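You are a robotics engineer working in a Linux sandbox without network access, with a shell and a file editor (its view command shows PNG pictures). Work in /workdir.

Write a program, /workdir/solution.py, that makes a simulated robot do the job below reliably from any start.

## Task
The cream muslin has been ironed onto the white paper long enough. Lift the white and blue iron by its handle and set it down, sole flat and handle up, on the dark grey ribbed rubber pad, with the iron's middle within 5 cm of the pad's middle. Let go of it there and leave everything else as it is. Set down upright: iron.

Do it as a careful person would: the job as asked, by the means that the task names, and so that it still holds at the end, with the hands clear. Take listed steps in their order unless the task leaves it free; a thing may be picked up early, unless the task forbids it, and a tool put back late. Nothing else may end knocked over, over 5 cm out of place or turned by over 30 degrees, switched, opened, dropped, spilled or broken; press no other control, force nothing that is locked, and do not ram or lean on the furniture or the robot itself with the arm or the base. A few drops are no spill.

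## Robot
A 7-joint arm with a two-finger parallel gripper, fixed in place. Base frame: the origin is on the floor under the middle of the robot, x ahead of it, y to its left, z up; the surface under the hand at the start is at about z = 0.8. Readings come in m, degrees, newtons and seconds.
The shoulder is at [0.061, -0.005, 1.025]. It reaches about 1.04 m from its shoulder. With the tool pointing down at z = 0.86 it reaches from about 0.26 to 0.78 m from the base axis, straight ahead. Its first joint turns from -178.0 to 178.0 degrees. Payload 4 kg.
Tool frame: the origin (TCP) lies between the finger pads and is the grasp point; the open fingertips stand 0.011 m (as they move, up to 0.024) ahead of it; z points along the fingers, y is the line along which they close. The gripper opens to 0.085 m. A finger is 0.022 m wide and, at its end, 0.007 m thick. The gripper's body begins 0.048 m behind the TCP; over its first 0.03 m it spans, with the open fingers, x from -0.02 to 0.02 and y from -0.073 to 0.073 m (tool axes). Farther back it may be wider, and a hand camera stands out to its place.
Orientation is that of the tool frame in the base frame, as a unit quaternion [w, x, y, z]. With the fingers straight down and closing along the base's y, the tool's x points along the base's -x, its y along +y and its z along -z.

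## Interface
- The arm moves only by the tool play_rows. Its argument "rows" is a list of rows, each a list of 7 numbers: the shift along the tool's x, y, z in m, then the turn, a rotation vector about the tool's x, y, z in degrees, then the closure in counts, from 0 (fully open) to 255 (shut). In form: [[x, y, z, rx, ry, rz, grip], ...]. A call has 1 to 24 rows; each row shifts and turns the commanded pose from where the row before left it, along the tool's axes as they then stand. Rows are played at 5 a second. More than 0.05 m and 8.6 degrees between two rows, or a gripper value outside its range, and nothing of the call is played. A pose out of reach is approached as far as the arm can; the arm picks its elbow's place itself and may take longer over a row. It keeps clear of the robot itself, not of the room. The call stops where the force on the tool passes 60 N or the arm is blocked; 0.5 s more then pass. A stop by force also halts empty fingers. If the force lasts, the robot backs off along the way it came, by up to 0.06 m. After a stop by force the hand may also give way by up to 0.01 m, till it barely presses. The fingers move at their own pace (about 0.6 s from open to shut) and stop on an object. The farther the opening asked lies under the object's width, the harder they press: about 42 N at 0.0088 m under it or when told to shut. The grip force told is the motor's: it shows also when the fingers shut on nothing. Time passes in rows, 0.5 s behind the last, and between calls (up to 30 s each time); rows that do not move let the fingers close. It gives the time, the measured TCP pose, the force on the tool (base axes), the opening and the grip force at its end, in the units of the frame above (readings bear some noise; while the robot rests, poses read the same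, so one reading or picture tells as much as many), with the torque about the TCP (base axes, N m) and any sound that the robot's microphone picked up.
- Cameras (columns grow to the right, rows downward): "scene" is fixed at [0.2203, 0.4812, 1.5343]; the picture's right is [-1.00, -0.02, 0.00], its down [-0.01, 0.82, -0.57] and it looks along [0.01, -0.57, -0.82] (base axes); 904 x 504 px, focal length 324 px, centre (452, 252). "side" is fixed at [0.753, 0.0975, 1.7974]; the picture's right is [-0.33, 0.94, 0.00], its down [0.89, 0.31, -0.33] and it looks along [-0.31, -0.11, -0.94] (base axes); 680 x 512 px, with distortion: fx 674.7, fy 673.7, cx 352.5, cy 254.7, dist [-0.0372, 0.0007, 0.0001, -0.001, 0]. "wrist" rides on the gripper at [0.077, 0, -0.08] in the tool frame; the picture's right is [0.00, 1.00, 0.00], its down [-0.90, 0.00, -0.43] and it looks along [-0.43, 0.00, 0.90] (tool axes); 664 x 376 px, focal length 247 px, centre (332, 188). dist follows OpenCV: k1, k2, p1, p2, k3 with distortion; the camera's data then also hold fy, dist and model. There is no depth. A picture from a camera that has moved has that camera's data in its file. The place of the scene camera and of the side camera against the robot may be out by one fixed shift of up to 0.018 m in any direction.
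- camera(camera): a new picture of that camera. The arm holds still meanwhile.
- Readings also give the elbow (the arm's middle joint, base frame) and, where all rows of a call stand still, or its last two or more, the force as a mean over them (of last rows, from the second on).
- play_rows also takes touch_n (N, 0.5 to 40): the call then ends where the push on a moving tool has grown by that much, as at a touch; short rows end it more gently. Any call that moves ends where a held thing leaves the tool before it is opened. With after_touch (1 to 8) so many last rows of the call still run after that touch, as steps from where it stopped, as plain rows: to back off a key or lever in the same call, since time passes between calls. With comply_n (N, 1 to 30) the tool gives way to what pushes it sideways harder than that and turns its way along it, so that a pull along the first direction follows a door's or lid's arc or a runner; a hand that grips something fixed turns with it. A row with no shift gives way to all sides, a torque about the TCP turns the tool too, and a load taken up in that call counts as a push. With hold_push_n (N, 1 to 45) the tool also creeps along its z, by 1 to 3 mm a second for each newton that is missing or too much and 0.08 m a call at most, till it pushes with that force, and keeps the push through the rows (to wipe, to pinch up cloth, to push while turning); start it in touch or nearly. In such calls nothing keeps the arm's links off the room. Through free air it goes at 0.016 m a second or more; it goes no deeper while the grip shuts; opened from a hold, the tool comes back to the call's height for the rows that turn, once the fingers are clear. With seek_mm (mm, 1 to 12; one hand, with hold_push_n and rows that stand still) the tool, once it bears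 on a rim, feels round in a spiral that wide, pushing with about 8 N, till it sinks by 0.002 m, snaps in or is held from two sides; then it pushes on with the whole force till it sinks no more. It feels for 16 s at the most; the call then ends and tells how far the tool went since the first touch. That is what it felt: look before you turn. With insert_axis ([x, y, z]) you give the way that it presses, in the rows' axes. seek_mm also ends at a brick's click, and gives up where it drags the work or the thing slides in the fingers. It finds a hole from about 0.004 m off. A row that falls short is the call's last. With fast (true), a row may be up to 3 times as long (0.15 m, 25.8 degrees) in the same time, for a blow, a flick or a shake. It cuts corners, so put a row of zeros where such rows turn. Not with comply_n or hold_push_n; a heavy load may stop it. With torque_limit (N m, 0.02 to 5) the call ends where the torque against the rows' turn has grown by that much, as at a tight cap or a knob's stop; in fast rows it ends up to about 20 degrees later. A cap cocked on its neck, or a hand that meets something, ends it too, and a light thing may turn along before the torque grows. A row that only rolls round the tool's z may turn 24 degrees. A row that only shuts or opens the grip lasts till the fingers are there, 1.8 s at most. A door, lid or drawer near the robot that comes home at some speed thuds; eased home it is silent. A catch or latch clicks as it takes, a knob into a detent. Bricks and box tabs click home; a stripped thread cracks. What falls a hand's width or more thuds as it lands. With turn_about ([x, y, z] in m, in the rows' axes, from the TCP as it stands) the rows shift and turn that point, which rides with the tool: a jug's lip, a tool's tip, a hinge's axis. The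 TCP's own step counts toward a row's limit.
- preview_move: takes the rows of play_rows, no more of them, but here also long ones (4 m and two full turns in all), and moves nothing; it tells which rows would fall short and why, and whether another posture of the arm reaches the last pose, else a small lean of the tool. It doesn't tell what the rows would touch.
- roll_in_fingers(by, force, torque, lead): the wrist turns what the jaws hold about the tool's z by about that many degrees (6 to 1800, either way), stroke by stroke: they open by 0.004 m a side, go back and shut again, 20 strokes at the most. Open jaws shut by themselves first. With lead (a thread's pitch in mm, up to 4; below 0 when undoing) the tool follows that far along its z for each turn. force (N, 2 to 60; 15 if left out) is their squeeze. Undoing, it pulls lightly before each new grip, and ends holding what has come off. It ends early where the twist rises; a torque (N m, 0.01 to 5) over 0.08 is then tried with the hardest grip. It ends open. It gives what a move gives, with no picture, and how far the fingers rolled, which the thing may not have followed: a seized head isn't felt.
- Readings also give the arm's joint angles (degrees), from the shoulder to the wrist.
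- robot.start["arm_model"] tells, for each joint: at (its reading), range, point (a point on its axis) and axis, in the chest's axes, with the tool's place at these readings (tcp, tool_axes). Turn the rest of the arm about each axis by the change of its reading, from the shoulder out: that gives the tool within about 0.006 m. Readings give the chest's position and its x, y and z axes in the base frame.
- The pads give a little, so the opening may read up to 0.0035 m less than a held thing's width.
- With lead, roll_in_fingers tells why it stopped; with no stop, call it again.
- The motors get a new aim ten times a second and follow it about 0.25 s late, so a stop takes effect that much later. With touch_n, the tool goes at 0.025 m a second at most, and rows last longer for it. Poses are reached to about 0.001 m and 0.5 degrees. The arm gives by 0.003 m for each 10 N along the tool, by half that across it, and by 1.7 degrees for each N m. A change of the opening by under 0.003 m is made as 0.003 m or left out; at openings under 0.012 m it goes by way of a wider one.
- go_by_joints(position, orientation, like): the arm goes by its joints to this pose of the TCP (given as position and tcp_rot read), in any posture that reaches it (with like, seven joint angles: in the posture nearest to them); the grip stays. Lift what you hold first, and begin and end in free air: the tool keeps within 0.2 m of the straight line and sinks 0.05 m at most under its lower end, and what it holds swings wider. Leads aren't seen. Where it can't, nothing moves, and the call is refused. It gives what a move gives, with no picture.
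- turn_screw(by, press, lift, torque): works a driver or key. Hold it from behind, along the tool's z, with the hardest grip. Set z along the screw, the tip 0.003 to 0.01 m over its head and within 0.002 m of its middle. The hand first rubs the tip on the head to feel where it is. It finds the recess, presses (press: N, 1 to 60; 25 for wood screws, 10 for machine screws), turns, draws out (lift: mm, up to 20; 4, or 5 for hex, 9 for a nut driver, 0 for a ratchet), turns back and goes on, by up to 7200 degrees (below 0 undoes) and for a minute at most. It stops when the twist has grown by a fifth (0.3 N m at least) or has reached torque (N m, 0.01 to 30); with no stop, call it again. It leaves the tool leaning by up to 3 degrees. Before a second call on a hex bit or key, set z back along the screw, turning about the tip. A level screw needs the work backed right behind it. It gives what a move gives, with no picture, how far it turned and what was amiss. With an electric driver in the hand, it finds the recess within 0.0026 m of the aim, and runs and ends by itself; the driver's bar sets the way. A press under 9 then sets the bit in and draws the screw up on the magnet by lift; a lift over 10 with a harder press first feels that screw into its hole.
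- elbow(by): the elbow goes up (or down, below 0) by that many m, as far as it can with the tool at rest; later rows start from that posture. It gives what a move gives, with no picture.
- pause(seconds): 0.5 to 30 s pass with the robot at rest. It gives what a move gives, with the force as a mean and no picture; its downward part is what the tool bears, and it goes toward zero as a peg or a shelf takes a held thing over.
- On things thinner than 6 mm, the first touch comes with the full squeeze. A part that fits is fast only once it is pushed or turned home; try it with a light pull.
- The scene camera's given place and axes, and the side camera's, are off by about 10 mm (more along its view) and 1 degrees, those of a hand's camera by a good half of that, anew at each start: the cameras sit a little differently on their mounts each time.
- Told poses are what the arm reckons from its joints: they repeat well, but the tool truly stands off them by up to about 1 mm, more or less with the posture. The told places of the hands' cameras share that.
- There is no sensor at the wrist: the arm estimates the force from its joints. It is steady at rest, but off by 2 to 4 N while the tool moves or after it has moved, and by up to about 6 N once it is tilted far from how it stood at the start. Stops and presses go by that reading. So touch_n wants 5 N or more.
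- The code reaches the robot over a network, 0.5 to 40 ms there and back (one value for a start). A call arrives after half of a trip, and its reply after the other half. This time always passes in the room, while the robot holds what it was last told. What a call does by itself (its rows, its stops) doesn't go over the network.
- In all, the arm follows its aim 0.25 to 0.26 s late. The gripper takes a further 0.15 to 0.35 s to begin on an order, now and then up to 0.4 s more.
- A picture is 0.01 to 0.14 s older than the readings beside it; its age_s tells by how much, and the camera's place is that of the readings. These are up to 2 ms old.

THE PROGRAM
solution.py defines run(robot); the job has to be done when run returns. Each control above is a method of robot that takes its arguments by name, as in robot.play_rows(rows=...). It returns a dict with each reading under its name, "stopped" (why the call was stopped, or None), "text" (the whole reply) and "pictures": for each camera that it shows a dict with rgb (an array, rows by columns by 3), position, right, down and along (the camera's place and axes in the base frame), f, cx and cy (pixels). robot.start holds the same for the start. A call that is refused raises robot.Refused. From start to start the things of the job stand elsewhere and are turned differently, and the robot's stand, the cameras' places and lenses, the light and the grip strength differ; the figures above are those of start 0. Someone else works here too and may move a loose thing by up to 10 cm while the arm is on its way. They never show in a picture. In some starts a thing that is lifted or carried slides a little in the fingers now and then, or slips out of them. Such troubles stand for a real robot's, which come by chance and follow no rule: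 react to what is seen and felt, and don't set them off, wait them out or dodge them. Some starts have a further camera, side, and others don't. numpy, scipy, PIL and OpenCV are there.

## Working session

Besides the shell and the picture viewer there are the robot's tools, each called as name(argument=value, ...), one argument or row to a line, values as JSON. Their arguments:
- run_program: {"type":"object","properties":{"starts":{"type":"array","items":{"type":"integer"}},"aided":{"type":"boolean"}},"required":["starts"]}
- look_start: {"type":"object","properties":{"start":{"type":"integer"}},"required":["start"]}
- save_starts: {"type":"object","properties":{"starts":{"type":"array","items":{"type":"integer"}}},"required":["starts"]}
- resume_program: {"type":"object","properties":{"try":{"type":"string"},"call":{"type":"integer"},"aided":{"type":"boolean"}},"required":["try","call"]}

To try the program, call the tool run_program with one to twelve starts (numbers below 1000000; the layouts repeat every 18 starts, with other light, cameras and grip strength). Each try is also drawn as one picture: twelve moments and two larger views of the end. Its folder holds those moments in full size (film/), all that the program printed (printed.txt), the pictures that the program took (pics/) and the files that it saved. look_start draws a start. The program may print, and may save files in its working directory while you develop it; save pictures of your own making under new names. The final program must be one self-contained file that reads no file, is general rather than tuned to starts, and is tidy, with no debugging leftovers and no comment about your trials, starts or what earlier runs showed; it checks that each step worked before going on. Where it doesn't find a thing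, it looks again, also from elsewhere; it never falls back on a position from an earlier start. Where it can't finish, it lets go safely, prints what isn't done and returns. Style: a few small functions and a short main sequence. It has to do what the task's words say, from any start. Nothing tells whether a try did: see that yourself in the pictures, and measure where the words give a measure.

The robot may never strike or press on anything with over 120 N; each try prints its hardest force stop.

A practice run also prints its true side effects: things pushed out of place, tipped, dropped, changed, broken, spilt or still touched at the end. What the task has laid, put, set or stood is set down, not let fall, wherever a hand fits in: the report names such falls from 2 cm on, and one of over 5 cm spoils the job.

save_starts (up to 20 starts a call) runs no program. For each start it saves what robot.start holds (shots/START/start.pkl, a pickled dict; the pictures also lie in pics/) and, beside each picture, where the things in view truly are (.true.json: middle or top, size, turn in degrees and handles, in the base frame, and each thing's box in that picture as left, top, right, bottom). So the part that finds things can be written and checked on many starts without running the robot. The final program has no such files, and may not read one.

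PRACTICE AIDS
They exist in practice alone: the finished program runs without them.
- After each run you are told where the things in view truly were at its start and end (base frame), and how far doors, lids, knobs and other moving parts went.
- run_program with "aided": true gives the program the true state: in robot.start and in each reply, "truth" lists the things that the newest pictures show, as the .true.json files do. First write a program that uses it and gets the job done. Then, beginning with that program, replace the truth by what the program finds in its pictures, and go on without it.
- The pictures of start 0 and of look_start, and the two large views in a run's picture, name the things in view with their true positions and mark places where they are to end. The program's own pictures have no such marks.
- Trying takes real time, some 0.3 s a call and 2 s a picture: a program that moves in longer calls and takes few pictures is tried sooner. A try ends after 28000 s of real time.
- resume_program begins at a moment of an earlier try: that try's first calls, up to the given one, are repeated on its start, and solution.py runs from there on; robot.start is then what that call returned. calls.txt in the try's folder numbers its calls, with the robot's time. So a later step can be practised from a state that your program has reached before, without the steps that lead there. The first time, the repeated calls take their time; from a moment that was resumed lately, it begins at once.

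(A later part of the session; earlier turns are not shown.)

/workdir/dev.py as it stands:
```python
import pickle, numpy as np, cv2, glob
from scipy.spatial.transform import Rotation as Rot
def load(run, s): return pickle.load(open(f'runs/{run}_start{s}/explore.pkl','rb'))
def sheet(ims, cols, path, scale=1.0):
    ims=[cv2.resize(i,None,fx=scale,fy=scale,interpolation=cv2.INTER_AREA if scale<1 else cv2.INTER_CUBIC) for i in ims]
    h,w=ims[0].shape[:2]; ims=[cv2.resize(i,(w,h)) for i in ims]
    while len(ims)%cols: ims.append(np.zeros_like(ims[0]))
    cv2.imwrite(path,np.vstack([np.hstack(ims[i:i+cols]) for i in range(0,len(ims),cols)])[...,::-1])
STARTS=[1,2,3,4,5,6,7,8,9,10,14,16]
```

```bash
cd /workdir; cat > core.py <<'E'
"""Lift the iron by its handle and set it down, sole flat, on the ribbed rubber pad.

Lengths are in metres and angles in degrees. A place is [x, y, z, heading] in the base
frame. The iron's place is that of the middle of its handle, heading toward its nose.
"""
import cv2
import numpy as np
from scipy.optimize import least_squares
from scipy.spatial.transform import Rotation as Rot

TABLE_Z = 0.8
PAD_SIZE = np.array([0.30, 0.15])
PAD_Z = TABLE_Z + 0.007

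# The iron's shape, from the middle of its handle: x toward the nose, z up.
SOLE_Z, MIDDLE_X, HANDLE_WIDTH = -0.113, 0.013, 0.030
GRIP = np.array([-0.006, 0.0, -0.009])   # over the balance point, clear of dials and buttons
HALF_TANK = np.array([[.128, .002, -.068], [.113, .014, -.072], [.073, .035, -.069],
                      [.041, .045, -.067], [.014, .049, -.065], [-.039, .047, -.057],
                      [-.059, .035, -.040], [-.054, .019, -.016]])
HALF_BODY = np.array([[.158, .004, -.105], [.11, .04, -.095], [.04, .062, -.095],
                      [-.13, .064, -.1], [-.125, .03, .01], [.095, .023, .02]])
HALF_HEAD = np.array([[.042, .016, .016], [.088, .016, .016]])

# The gripper's shape in the tool frame; a fingertip's y counts from its inner face.
FINGERTIP = np.array([[.0097, .006, .0097], [.0097, 0, .0097], [.006, 0, .011],
                      [-.007, 0, .011], [-.011, 0, .007], [-.011, 0, -.015]])
HALF_GRIPPER = np.array([[.013, .03, .026], [.022, .078, -.045], [-.022, .078, -.045]])

OPEN, SHUT = 0, 255
CLEARANCE = 0.030       # under the sole while it is carried
SLIDE_LIMIT = 0.016     # sliding in the fingers beyond which the iron is gripped anew
NEAR_ENOUGH = 0.030     # from the iron's middle to the pad's
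LOOKOUTS = [(0.52, 0.0), (0.50, -0.2), (0.50, 0.2), (0.40, 0.0), (0.38, -0.35), (0.38, 0.35)]
ATTEMPTS = 6


class Setback(Exception):
    """A step did not work; the job starts over from a fresh look."""


# ---------------------------------------------------------------- geometry

def wrap(angle):
    return (angle + 180) % 360 - 180


def mirrored(half):
    return np.vstack([half, half * [1, -1, 1]])


def placed(points, place):
    """Points of a thing that stands at this place, in the base frame."""
    return Rot.from_euler("z", place[3], degrees=True).apply(points) + place[:3]


def pointing_down(heading, lean=0.0):
    """The tool with its fingers down and its camera toward the heading."""
    return Rot.from_euler("ZXY", [heading, 180, lean], degrees=True)


def project(view, points):
    local = (points - view["position"]) @ view["axes"].T
    return view["f"] * local[..., :2] / np.maximum(local[..., 2:], 1e-3) + view["centre"]


def on_level(view, pixels, z):
    rays = np.c_[(pixels - view["centre"]) / view["f"], np.ones(len(pixels))] @ view["axes"]
    return view["position"] + rays * (z - view["position"][2]) / rays[:, 2:]


# ---------------------------------------------------------------- the arm and its camera

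class Hand:
    """Moves the tool to poses in the base frame and takes pictures from the wrist."""

    def __init__(self, robot):
        self.robot = robot
        self.camera_shift = np.zeros(3)
        self.grip = OPEN
        self.read(robot.start)

    def read(self, reply):
        self.position = np.array(reply["position"])
        self.rotation = Rot.from_quat(np.roll(reply["tcp_rot"], -1))
        self.opening, self.load = reply["opening"], -reply["force"][2]
        self.stopped = reply["stopped"]

    @property
    def heading(self):
        x_axis = self.rotation.apply([1, 0, 0])
        return np.degrees(np.arctan2(x_axis[1], x_axis[0]))

    def move(self, position, rotation=None, step=0.03, turn=6.0, **options):
        """Go in a straight line; tells whether the tool got there unhindered."""
        start, shift = self.rotation, np.asarray(position) - self.position
        spin = np.zeros(3) if rotation is None else (start.inv() * rotation).as_rotvec(degrees=True)
        count = int(max(np.linalg.norm(shift) / step, np.linalg.norm(spin) / turn)) + 1
        rows = []
        for i in range(count):
            axes = start * Rot.from_rotvec(spin * i / count, degrees=True)
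            rows.append([*(axes.inv().apply(shift) / count).tolist(), *(spin / count).tolist(), self.grip])
        for first in range(0, count, 24):
            self.read(self.robot.play_rows(rows=rows[first:first + 24], **options))
            if self.stopped:
                return False
        return np.linalg.norm(self.position - position) < 0.01

    def rise(self, height, **options):
        return self.move(self.position + [0, 0, height], **options)

    def swing(self, position, heading, lean):
        """Go by the joints into an elbow-up posture that leaves the wrist room to turn."""
        bearing = np.degrees(np.arctan2(position[1], position[0]))
        self.read(self.robot.go_by_joints(
            position=[float(v) for v in position],
            orientation=np.roll(pointing_down(heading, lean).as_quat(), 1).tolist(),
            like=[float(bearing), 25, 0, 65, 0, 90, float(wrap(heading - bearing))]))

    def set_grip(self, grip):
        self.grip = grip
        self.read(self.robot.play_rows(rows=[[0, 0, 0, 0, 0, 0, grip]]))

    def weigh(self):
        self.read(self.robot.pause(seconds=0.5))
        return self.load

    def look(self):
        shot = self.robot.camera(camera="wrist")["pictures"]["wrist"]
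        axes = np.array([shot["right"], shot["down"], shot["along"]])
        return {"rgb": cv2.GaussianBlur(np.float32(shot["rgb"]), (0, 0), 0.8), "axes": axes,
                "position": shot["position"] + self.camera_shift @ axes,
                "f": shot["f"], "centre": np.array([shot["cx"], shot["cy"]]) - 0.5}

    def to_base(self, points):
        return self.rotation.apply(points) + self.position


# ---------------------------------------------------------------- seeing

def camera_error(hand, view):
    """How far the camera sits off its told place, from the fingertips' edges; None if unclear."""
    points, normals = [], []
    for side in (-1, 1):
        corners = hand.to_base((FINGERTIP + [0, hand.opening / 2, 0]) * [1, side, 1])
        for a, b in zip(corners, corners[1:]):
            du, dv = project(view, b) - project(view, a)
            count = int(np.hypot(du, dv) / 3) + 1
            points += list(np.linspace(a, b, 2 * count + 1)[1::2])
            normals += [side * np.array([-dv, du]) / np.hypot(du, dv)] * count
    brightness = np.log(view["rgb"][..., 0] + 10)
    grid = np.mgrid[-16:17, -16:17, -16:17].reshape(3, -1).T * [1, 1, 2]
    best = np.zeros(3)
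    for step in (0.0015, 0.0002):
        shifts = best + grid * step
        pixels = project(view, np.array(points) - (shifts @ view["axes"])[:, None])
        outside, inside = (cv2.remap(brightness, np.float32(pixels + off * np.array(normals)).reshape(33 * 33, -1, 2),
                                     None, cv2.INTER_LINEAR) for off in (1.5, -1.5))
        contrast = np.tanh((outside - inside) / 0.4).reshape(len(shifts), -1).mean(axis=1)
        best = shifts[contrast.argmax()]
    return best if contrast.max() > 0.4 else None


def tank_pixels(view):
    """The outline of the iron's blue-green tank in the picture, or None."""
    red, green, blue = cv2.split(view["rgb"])
    teal = (np.minimum(green, blue) - red) / (red + green + blue + 30)
    count, labels, _, centres = cv2.connectedComponentsWithStats(np.uint8(teal > 0.09))
    votes = np.bincount(labels[(teal > 0.14) & (green > 0.65 * blue)], minlength=count)
    if votes.max() < 150:
        return None
    spots = on_level(view, centres, TABLE_Z + 0.06)
    belongs = (votes > 8) & (np.linalg.norm(spots - spots[votes.argmax()], axis=1) < 0.17)
    return np.float64(cv2.convexHull(cv2.findNonZero(np.uint8(belongs[labels])))[:, 0])


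def find_iron(view, expected=None):
    """The iron's place, by laying the tank's shape over its outline; None if it doesn't fit."""
    outline = tank_pixels(view)
    if outline is None:
        return None
    angles = np.radians(np.arange(0, 360, 10))
    directions = np.array([np.cos(angles), np.sin(angles)])
    reach = outline @ directions
    extremes = outline[reach.argmax(axis=0)]
    uncut = ((extremes > 2) & (extremes < np.array(view["rgb"].shape[1::-1]) - 3)).all(axis=1)
    if uncut.mean() < 0.5:
        return None
    x, y, _ = on_level(view, outline, TABLE_Z + 0.06).mean(axis=0)
    z, z_doubt = (TABLE_Z - SOLE_Z + 0.01, 0.01) if expected is None else (expected[2], 0.002)
    mm_per_pixel = 1000 * (view["position"][2] - TABLE_Z - 0.06) / view["f"]

    def misfit(place):
        model = project(view, placed(mirrored(HALF_TANK), place)) @ directions
        gaps = (model.max(axis=0) - reach.max(axis=0) - 0.5)[uncut] * mm_per_pixel
        return np.r_[gaps, (place[2] - z) / z_doubt]

    fit = min((least_squares(misfit, [x, y, z, heading], loss="soft_l1", x_scale=[1, 1, 1, 500])
               for heading in range(0, 360, 90)), key=lambda f: f.cost)
    fit = least_squares(misfit, fit.x, loss="cauchy", f_scale=2, x_scale=[1, 1, 1, 500])
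    return np.r_[fit.x[:3], wrap(fit.x[3])] if np.median(np.abs(fit.fun)) < 4 else None


def pad_evidence(view, hidden, cells):
    """For each cell of the table: 1 if dark grey, -1 if not, 0 if out of sight."""
    red, green, blue = cv2.split(view["rgb"])
    total = red + green + blue
    grey = (np.abs(red - blue) / (total + 30) < 0.09) & (red - blue < 0.05 * total)
    evidence = np.float32(grey & (total < 0.8 * np.percentile(total, 98))) * 2 - 1
    for solid in hidden:
        cv2.fillConvexPoly(evidence, cv2.convexHull(np.int32(project(view, solid))), 0)
    return cv2.remap(evidence, np.float32(project(view, cells)), None, cv2.INTER_LINEAR)


def pad_pattern(heading, cell):
    """Weights that reward dark grey within the pad's outline and anything else just around it."""
    span = int(0.19 / cell)
    offsets = np.mgrid[-span:span + 1, -span:span + 1, 0:1].reshape(3, -1).T * cell
    local = Rot.from_euler("z", -heading, degrees=True).apply(offsets)[:, :2]
    beyond = (np.abs(local) - PAD_SIZE / 2).max(axis=1).reshape(2 * span + 1, -1)
    inside, rim = beyond < 0, (beyond > 0) & (beyond < 0.016)
    return np.float32(inside / inside.sum() - rim / rim.sum()) / 2


def find_pad(hand, view, iron, known=None):
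    """The pad's place, heading away from the robot. A known place stands unless another fits better."""
    cell = 0.004
    middle, span = (view["position"], 150) if known is None else (known, 80)
    cells = np.moveaxis(np.mgrid[-span:span + 1, -span:span + 1, 0:1][..., 0], 0, -1) * cell
    cells += [middle[0], middle[1], PAD_Z]
    hidden = [hand.to_base(mirrored(HALF_GRIPPER + [0, hand.opening / 2 - 0.015, 0]))]
    if iron is not None:
        hidden.append(placed(mirrored(HALF_BODY), iron))
    evidence = pad_evidence(view, hidden, cells)
    allowed = np.linalg.norm(cells[..., :2] - middle[:2], axis=2) < (0.6 if known is None else 0.13)

    def best_at(heading):
        scores = cv2.filter2D(evidence, -1, pad_pattern(heading, cell), borderType=cv2.BORDER_CONSTANT)
        best = np.unravel_index((scores * allowed).argmax(), scores.shape)
        return scores[best], np.r_[cells[best], heading], scores[span, span]

    rough = max(range(-90, 90, 10), key=lambda heading: best_at(heading)[0])
    score, place, _ = max((best_at(rough + turn) for turn in range(-6, 7, 2)), key=lambda b: b[0])
    if place[:2] @ [np.cos(np.radians(place[3])), np.sin(np.radians(place[3]))] < 0:
        place[3] = wrap(place[3] + 180)
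    if known is None:
        return place if score > 0.7 else None
    return place if score > max(0.35, best_at(known[3])[2] + 0.12) else known


def slide(first, now, head):
    """How far the handle's head has sunk in the fingers between two pictures; None if unclear."""
    def detail(view):
        grey = np.log(view["rgb"][..., 1] + 10)
        return np.tanh((grey - cv2.GaussianBlur(grey, (0, 0), 4)) / 0.05)

    corners = project(first, head)
    (left, top), (right, bottom) = np.int32(corners.min(axis=0)).clip(0), np.int32(corners.max(axis=0))
    patch = detail(first)[top:bottom, left:right]
    around = detail(now)[max(top - 40, 0):bottom + 40, max(left - 40, 0):right + 40]
    depth = (head.mean(axis=0) - first["position"]) @ first["axes"][2]
    matches = []
    for sunk in np.arange(-0.006, 0.031, 0.002):
        scale = depth / (depth + sunk)
        smaller = cv2.resize(patch, None, fx=scale, fy=scale, interpolation=cv2.INTER_AREA)
        matches.append((cv2.matchTemplate(around, smaller, cv2.TM_CCOEFF_NORMED).max(), sunk))
    likeness, sunk = max(matches)
    return sunk if likeness > 0.3 else None
E
cat > test_vision.py <<'E'
import sys, time, importlib
from dev import *
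import core as C
np.set_printoptions(suppress=True,precision=1,linewidth=170)
class Fake:
    def __init__(s,e): s.start=e['r']; s.e=e
    def camera(s,camera): return {'pictures':{'wrist':s.e['pic']}}
def hv(e,shift):
    h=C.Hand(Fake(e)); h.camera_shift=shift; return h,h.look()
def err(p,T):
    if p is None: return None
    t=T['iron']; yaw=t['yaw'] if t['yaw']>-90 else -102.5
    return np.r_[1000*Rot.from_euler('z',-yaw,degrees=True).apply(p[:3]-t['handles'][0]),p[3]-yaw]
if __name__=='__main__':
  dd=np.load('tmp/mounts_sift.npy')
  for s,d in zip(STARTS,dd):
    E={e['tag']:e for e in load('004',s) if e['cam']=='wrist'}
    t0=time.time(); sh=C.camera_error(*hv(E['over'],np.zeros(3))); t1=time.time()
    print(s,'shift',sh*1000,'sift',d[:3]*1000,end=' ')
    p=None
    for t in['over','v5','hover','down','end']:
        q=C.find_iron(hv(E[t],sh)[1],p if t in('hover','down') else None); print(t,err(q,E[t]['truth']),end=' ')
        if t=='v5': p=q
        if t=='over': iron=q
    t2=time.time(); pad=C.find_pad(*hv(E['over'],sh),iron); t3=time.time(); tp=np.r_[E['end']['truth']['silicone iron rest']['centre'],0]
    print('\n    pad',(pad-tp)*[1e3,1e3,1e3,1],end=' ')
    h0,v0=hv(E['shut'],sh); head=C.placed(C.mirrored(C.HALF_HEAD),p)
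    def dial(e): return Rot.from_quat(e['r']['tcp_rot'],scalar_first=True).inv().apply(np.array(e['truth']['steam dial']['centre'])-e['r']['position'])[2]
    for t in['lift','carry1','carry2','carry3','carry4']:
        t4=time.time(); k=C.slide(v0,hv(E[t],sh)[1],head); t5=time.time(); print('%s/%.0f'%(None if k is None else round(k*1000),1000*(dial(E[t])-dial(E['shut']))),end=' ')
    for t in['carry2','carry3','carry4','end']:
        h,v=hv(E[t],sh); ir=np.r_[h.position+[0,0,.004],h.heading] if t!='end' else q
        t6=time.time(); a=C.find_pad(h,v,ir,pad); t7=time.time(); b=C.find_pad(h,v,ir,pad+[0.05,0.03,0,10]); print(t,a is pad,((b-tp)*[1e3,1e3,1e3,1])[[0,1,3]].round(),end=' ')
    print()
  print('times',t1-t0,(t2-t1)/5,t3-t2,t5-t4,t7-t6)
E
python3 test_vision.py
```

```text
1 shift [0.  0.2 2.6] sift [-0.5 -1.3  3.2] over [-0.5 -2.3  6.6  0.7] v5 [-0.6  2.4  3.3  0.5] hover [-0.2  2.8  2.8  0.4] down [  1.9  -0.6  10.5 173. ] end [0.8 1.9 1.4 0.9] 
    pad [4.8 9.4 4.  2. ] 0/1 0/0 0/-0 0/-1 0/-1 carry2 True [11.  7.  0.] carry3 True [55. 39. 12.] carry4 True [55. 39. 12.] end True [-1.  3.  0.] 
2 shift [ 1.1  3.9 -7.6] sift [ -1.1   6.6 -11. ] over [-0.3 -0.3  0.1 -0.9] v5 [-3.4 -1.9  0.8 -0.7] hover [-3.3 -2.2  0.6 -1. ] down [-1.2 -2.1 -0.2 -1.2] end [-5.4  0.9 -9.2 -0.3] 
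    pad [-10.5   5.1   4.    0. ] -2/-1 -2/-2 -2/-2 0/-1 0/-2 carry2 True [-1.  7.  0.] carry3 True [39. 35. 10.] carry4 True [39. 35. 10.] end True [-5.  3.  0.] 
3 shift [-7.7  3.6 -7.8] sift [-5.8  5.  -9.2] over [ 2.7 -0.5 -5.  -0.3] v5 [-0.  -1.2 -0.3 -0.2] hover [-0.8 -1.1 -0.5 -0.6] down [-2.2 -0.7 -3.2 -1.2] end [-1.8 -3.  -2.2  0.1] 
    pad [-3.5  0.   4.   0. ] 0/-0 -2/-2 -2/-2 -2/-2 -2/-2 carry2 True [2. 2. 2.] carry3 True [46. 30. 10.] carry4 True [46. 30. 10.] end True [-6. -6.  0.] 
4 shift [ 4.5 -0.9  6. ] sift [ 2.8 -1.2  5.7] over [ 0.8 -0.6  0.5 -0.1] v5 [-1.5 -0.9  0.4 -0.1] hover [-3.  -1.1 -0.6 -0.8] down [-39.7 -10.7 -26.5  -9.8] end [-0.8 -0.6  1.3  0.4] 
    pad [0.3 5.7 4.  0. ] 0/-0 -2/-2 None/1 None/1 None/1 carry2 True [6. 8. 0.] carry3 True [22.  4.  0.] carry4 True [50. 36. 10.] end True [-2. -0.  0.] 
5 shift [ 2.6 -1.3 -2.6] sift [ 0.5 -0.4 -4.1] over [-1.3 -1.4  4.3  0.1] v5 [ 0.5 -1.   0.   0. ] hover [-0.2 -1.5  0.  -0.2] down [ 1.  -1.8 -0.7 -0.1] end [-0.2  2.2  1.   0.6] 
    pad [4.5 7.6 4.  0. ] 0/0 -2/-1 -2/-2 0/1 2/1 carry2 True [ 7. 10.  0.] carry3 True [23.  6.  0.] carry4 True [55. 38. 10.] end True [-1.  2.  0.] 
6 shift [-4.9  4.3  0.4] sift [-5.   2.7 -1.1] over [1.4 0.7 2.1 0.3] v5 [0.6 0.5 0.4 0.2] hover [-0.4  0.7  0.7 -0.3] down [-42.2   8.6 -29.1  10.4] end [ 0.8  0.8  4.3 -0.5] 
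    pad [1.4 2.1 4.  0. ] 0/-0 0/-1 -2/-2 -2/-3 -2/-3 carry2 True [7. 4. 0.] carry3 True [51. 32. 10.] carry4 True [51. 32. 10.] end True [ 55. -56.  60.] 
7 shift [-4.1  0.9 12.4] sift [-3.3  3.1 10.8] over [ 3.4  0.2  2.4 -0.5] v5 [ 1.1 -0.2  2.4 -0.3] hover [ 0.3  0.1  2.2 -0.8] down [  0.    7.3   2.2 170. ] end [-2.5 -1.3  1.7 -0.5] 
    pad [-3.4 -0.7  4.   0. ] 0/-0 0/-0 0/-0 0/-1 0/-1 carry2 True [3. 1. 0.] carry3 True [47. 29. 10.] carry4 True [47. 29. 10.] end True [-1. -3.  0.] 
8 shift [10.7  2.4  2.6] sift [9.3 2.2 0.7] over [-2.5 -2.8  1.6 -0.1] v5 [-3.2  1.3  0.4 -0.4] hover [-3.5  1.5  0.5 -0.2] down [-26.3  -4.9 -16.6  -6.1] end [-1.9  3.1 -0.6  0.8] 
    pad [-5.4 11.   4.   0. ] 0/-0 0/-1 -2/-2 -2/-3 -2/-3 carry2 True [5. 9. 0.] carry3 True [21.  5.  0.] carry4 True [45. 41. 10.] end True [-3.  5.  0.] 
9 shift [ 3.9 -0.6  0. ] sift [ 6.3 -0.2 -0.7] over [ 2.1 -0.7 -0.7  0.2] v5 [1.3 1.2 0.3 0.4] hover [1.1 1.6 0.9 0.2] down [ 0.1  1.2 -1.7  0.3] end [ 0.8 -2.   1.2  0.3] 
    pad [ 5.2 -0.2  4.   0. ] 0/-0 0/-0 0/0 0/-0 0/-1 carry2 True [3. 2. 0.] carry3 True [19.  2.  0.] carry4 True [55. 30. 10.] end True [-1. -2.  0.] 
10 shift [-5.6  4.7  4.6] sift [-3.8  5.3  3. ] over [ 0.5 -2.1 -2.8  0.4] v5 [ 1.5 -0.5 -0.4  0.5] hover [-0.4 -0.3 -1.5 -0.5] down [  1.9   8.1  -1.9 172.5] end [-12.   -2.  -35.8  -5.5] 
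    pad [-2.2  1.5  4.   0. ] 0/-1 -2/-2 -2/-3 0/1 0/1 carry2 True [8. 3. 0.] carry3 True [48. 31. 10.] carry4 True [48. 31. 10.] end True [-4. -1.  0.] 
14 shift [ -7.9   0.7 -25.6] sift [ -9.2  -0.5 -26. ] over [ 0.   0.5  5.9 -0.7] v5 [ 0.3  4.2  1.6 -0.8] hover [-0.8  2.9  0.8 -1.1] down [-2.2  2.2 -2.1 -2. ] end [-1.9  2.2  2.  -0.3] 
    pad [-5.7  7.6  4.   0. ] 4/6 4/6 4/12 10/18 8/19 carry2 True [4. 6. 0.] carry3 True [44. 38. 10.] carry4 True [44. 38. 10.] end True [-4.  6. -2.] 
16 shift [-6.8  0.9  0.4] sift [-5.1  2.8 -0.6] over [ 0.  -1.2  4.4  0.3] v5 [3.5 3.1 2.2 0.2] hover [ 2.   2.4  0.6 -1. ] down [-27.9   9.6 -23.6   7.1] end [0.3 1.1 0.3 0.4] 
    pad [2.4 6.  4.  0. ] 0/-1 -2/-1 -2/-2 -2/-2 -2/-2 carry2 True [8. 8. 0.] carry3 True [52. 36. 10.] carry4 True [52. 36. 10.] end True [ 0. -0.  0.] 
times 0.6082119941711426 0.05474486351013184 0.14644718170166016 0.05865931510925293 0.07707476615905762
```

```bash
cd /workdir; python3 - <<'E'
from test_vision import *
ims=[]
for s,t in[(2,'end'),(10,'end'),(6,'end'),(4,'shut'),(4,'carry2'),(4,'carry4')]:
    E={e['tag']:e for e in load('004',s) if e['cam']=='wrist'}
    im=E[t]['pic']['rgb'].copy(); h,v=hv(E[t],C.camera_error(*hv(E['over'],np.zeros(3))))
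    if t=='end':
        cv2.polylines(im,[np.int32(C.tank_pixels(v))],True,(255,0,0))
        T=E[t]['truth']['iron']; cv2.polylines(im,[cv2.convexHull(np.int32(C.project(v,C.placed(C.mirrored(C.HALF_BODY),np.r_[T['handles'][0],T['yaw']]))))],True,(0,255,0))
        print(s,im[60:90,290:300].mean((0,1)))
    else:
        ir=np.r_[h.position+[0,0,.004],h.heading]
        for sol in(C.placed(C.mirrored(C.HALF_BODY),ir),C.placed(C.mirrored(C.HALF_HEAD),ir),h.to_base(C.mirrored(C.HALF_GRIPPER))): cv2.polylines(im,[cv2.convexHull(np.int32(C.project(v,sol)))],True,(0,255,0))
    ims.append(im[:,110:-110] )
sheet(ims,3,'tmp/a.png',1.25)
E
```

```text
2 [143.3 106.5  85.2]
10 [124.6  97.2  80.6]
6 [109.4  91.2  81.7]
```

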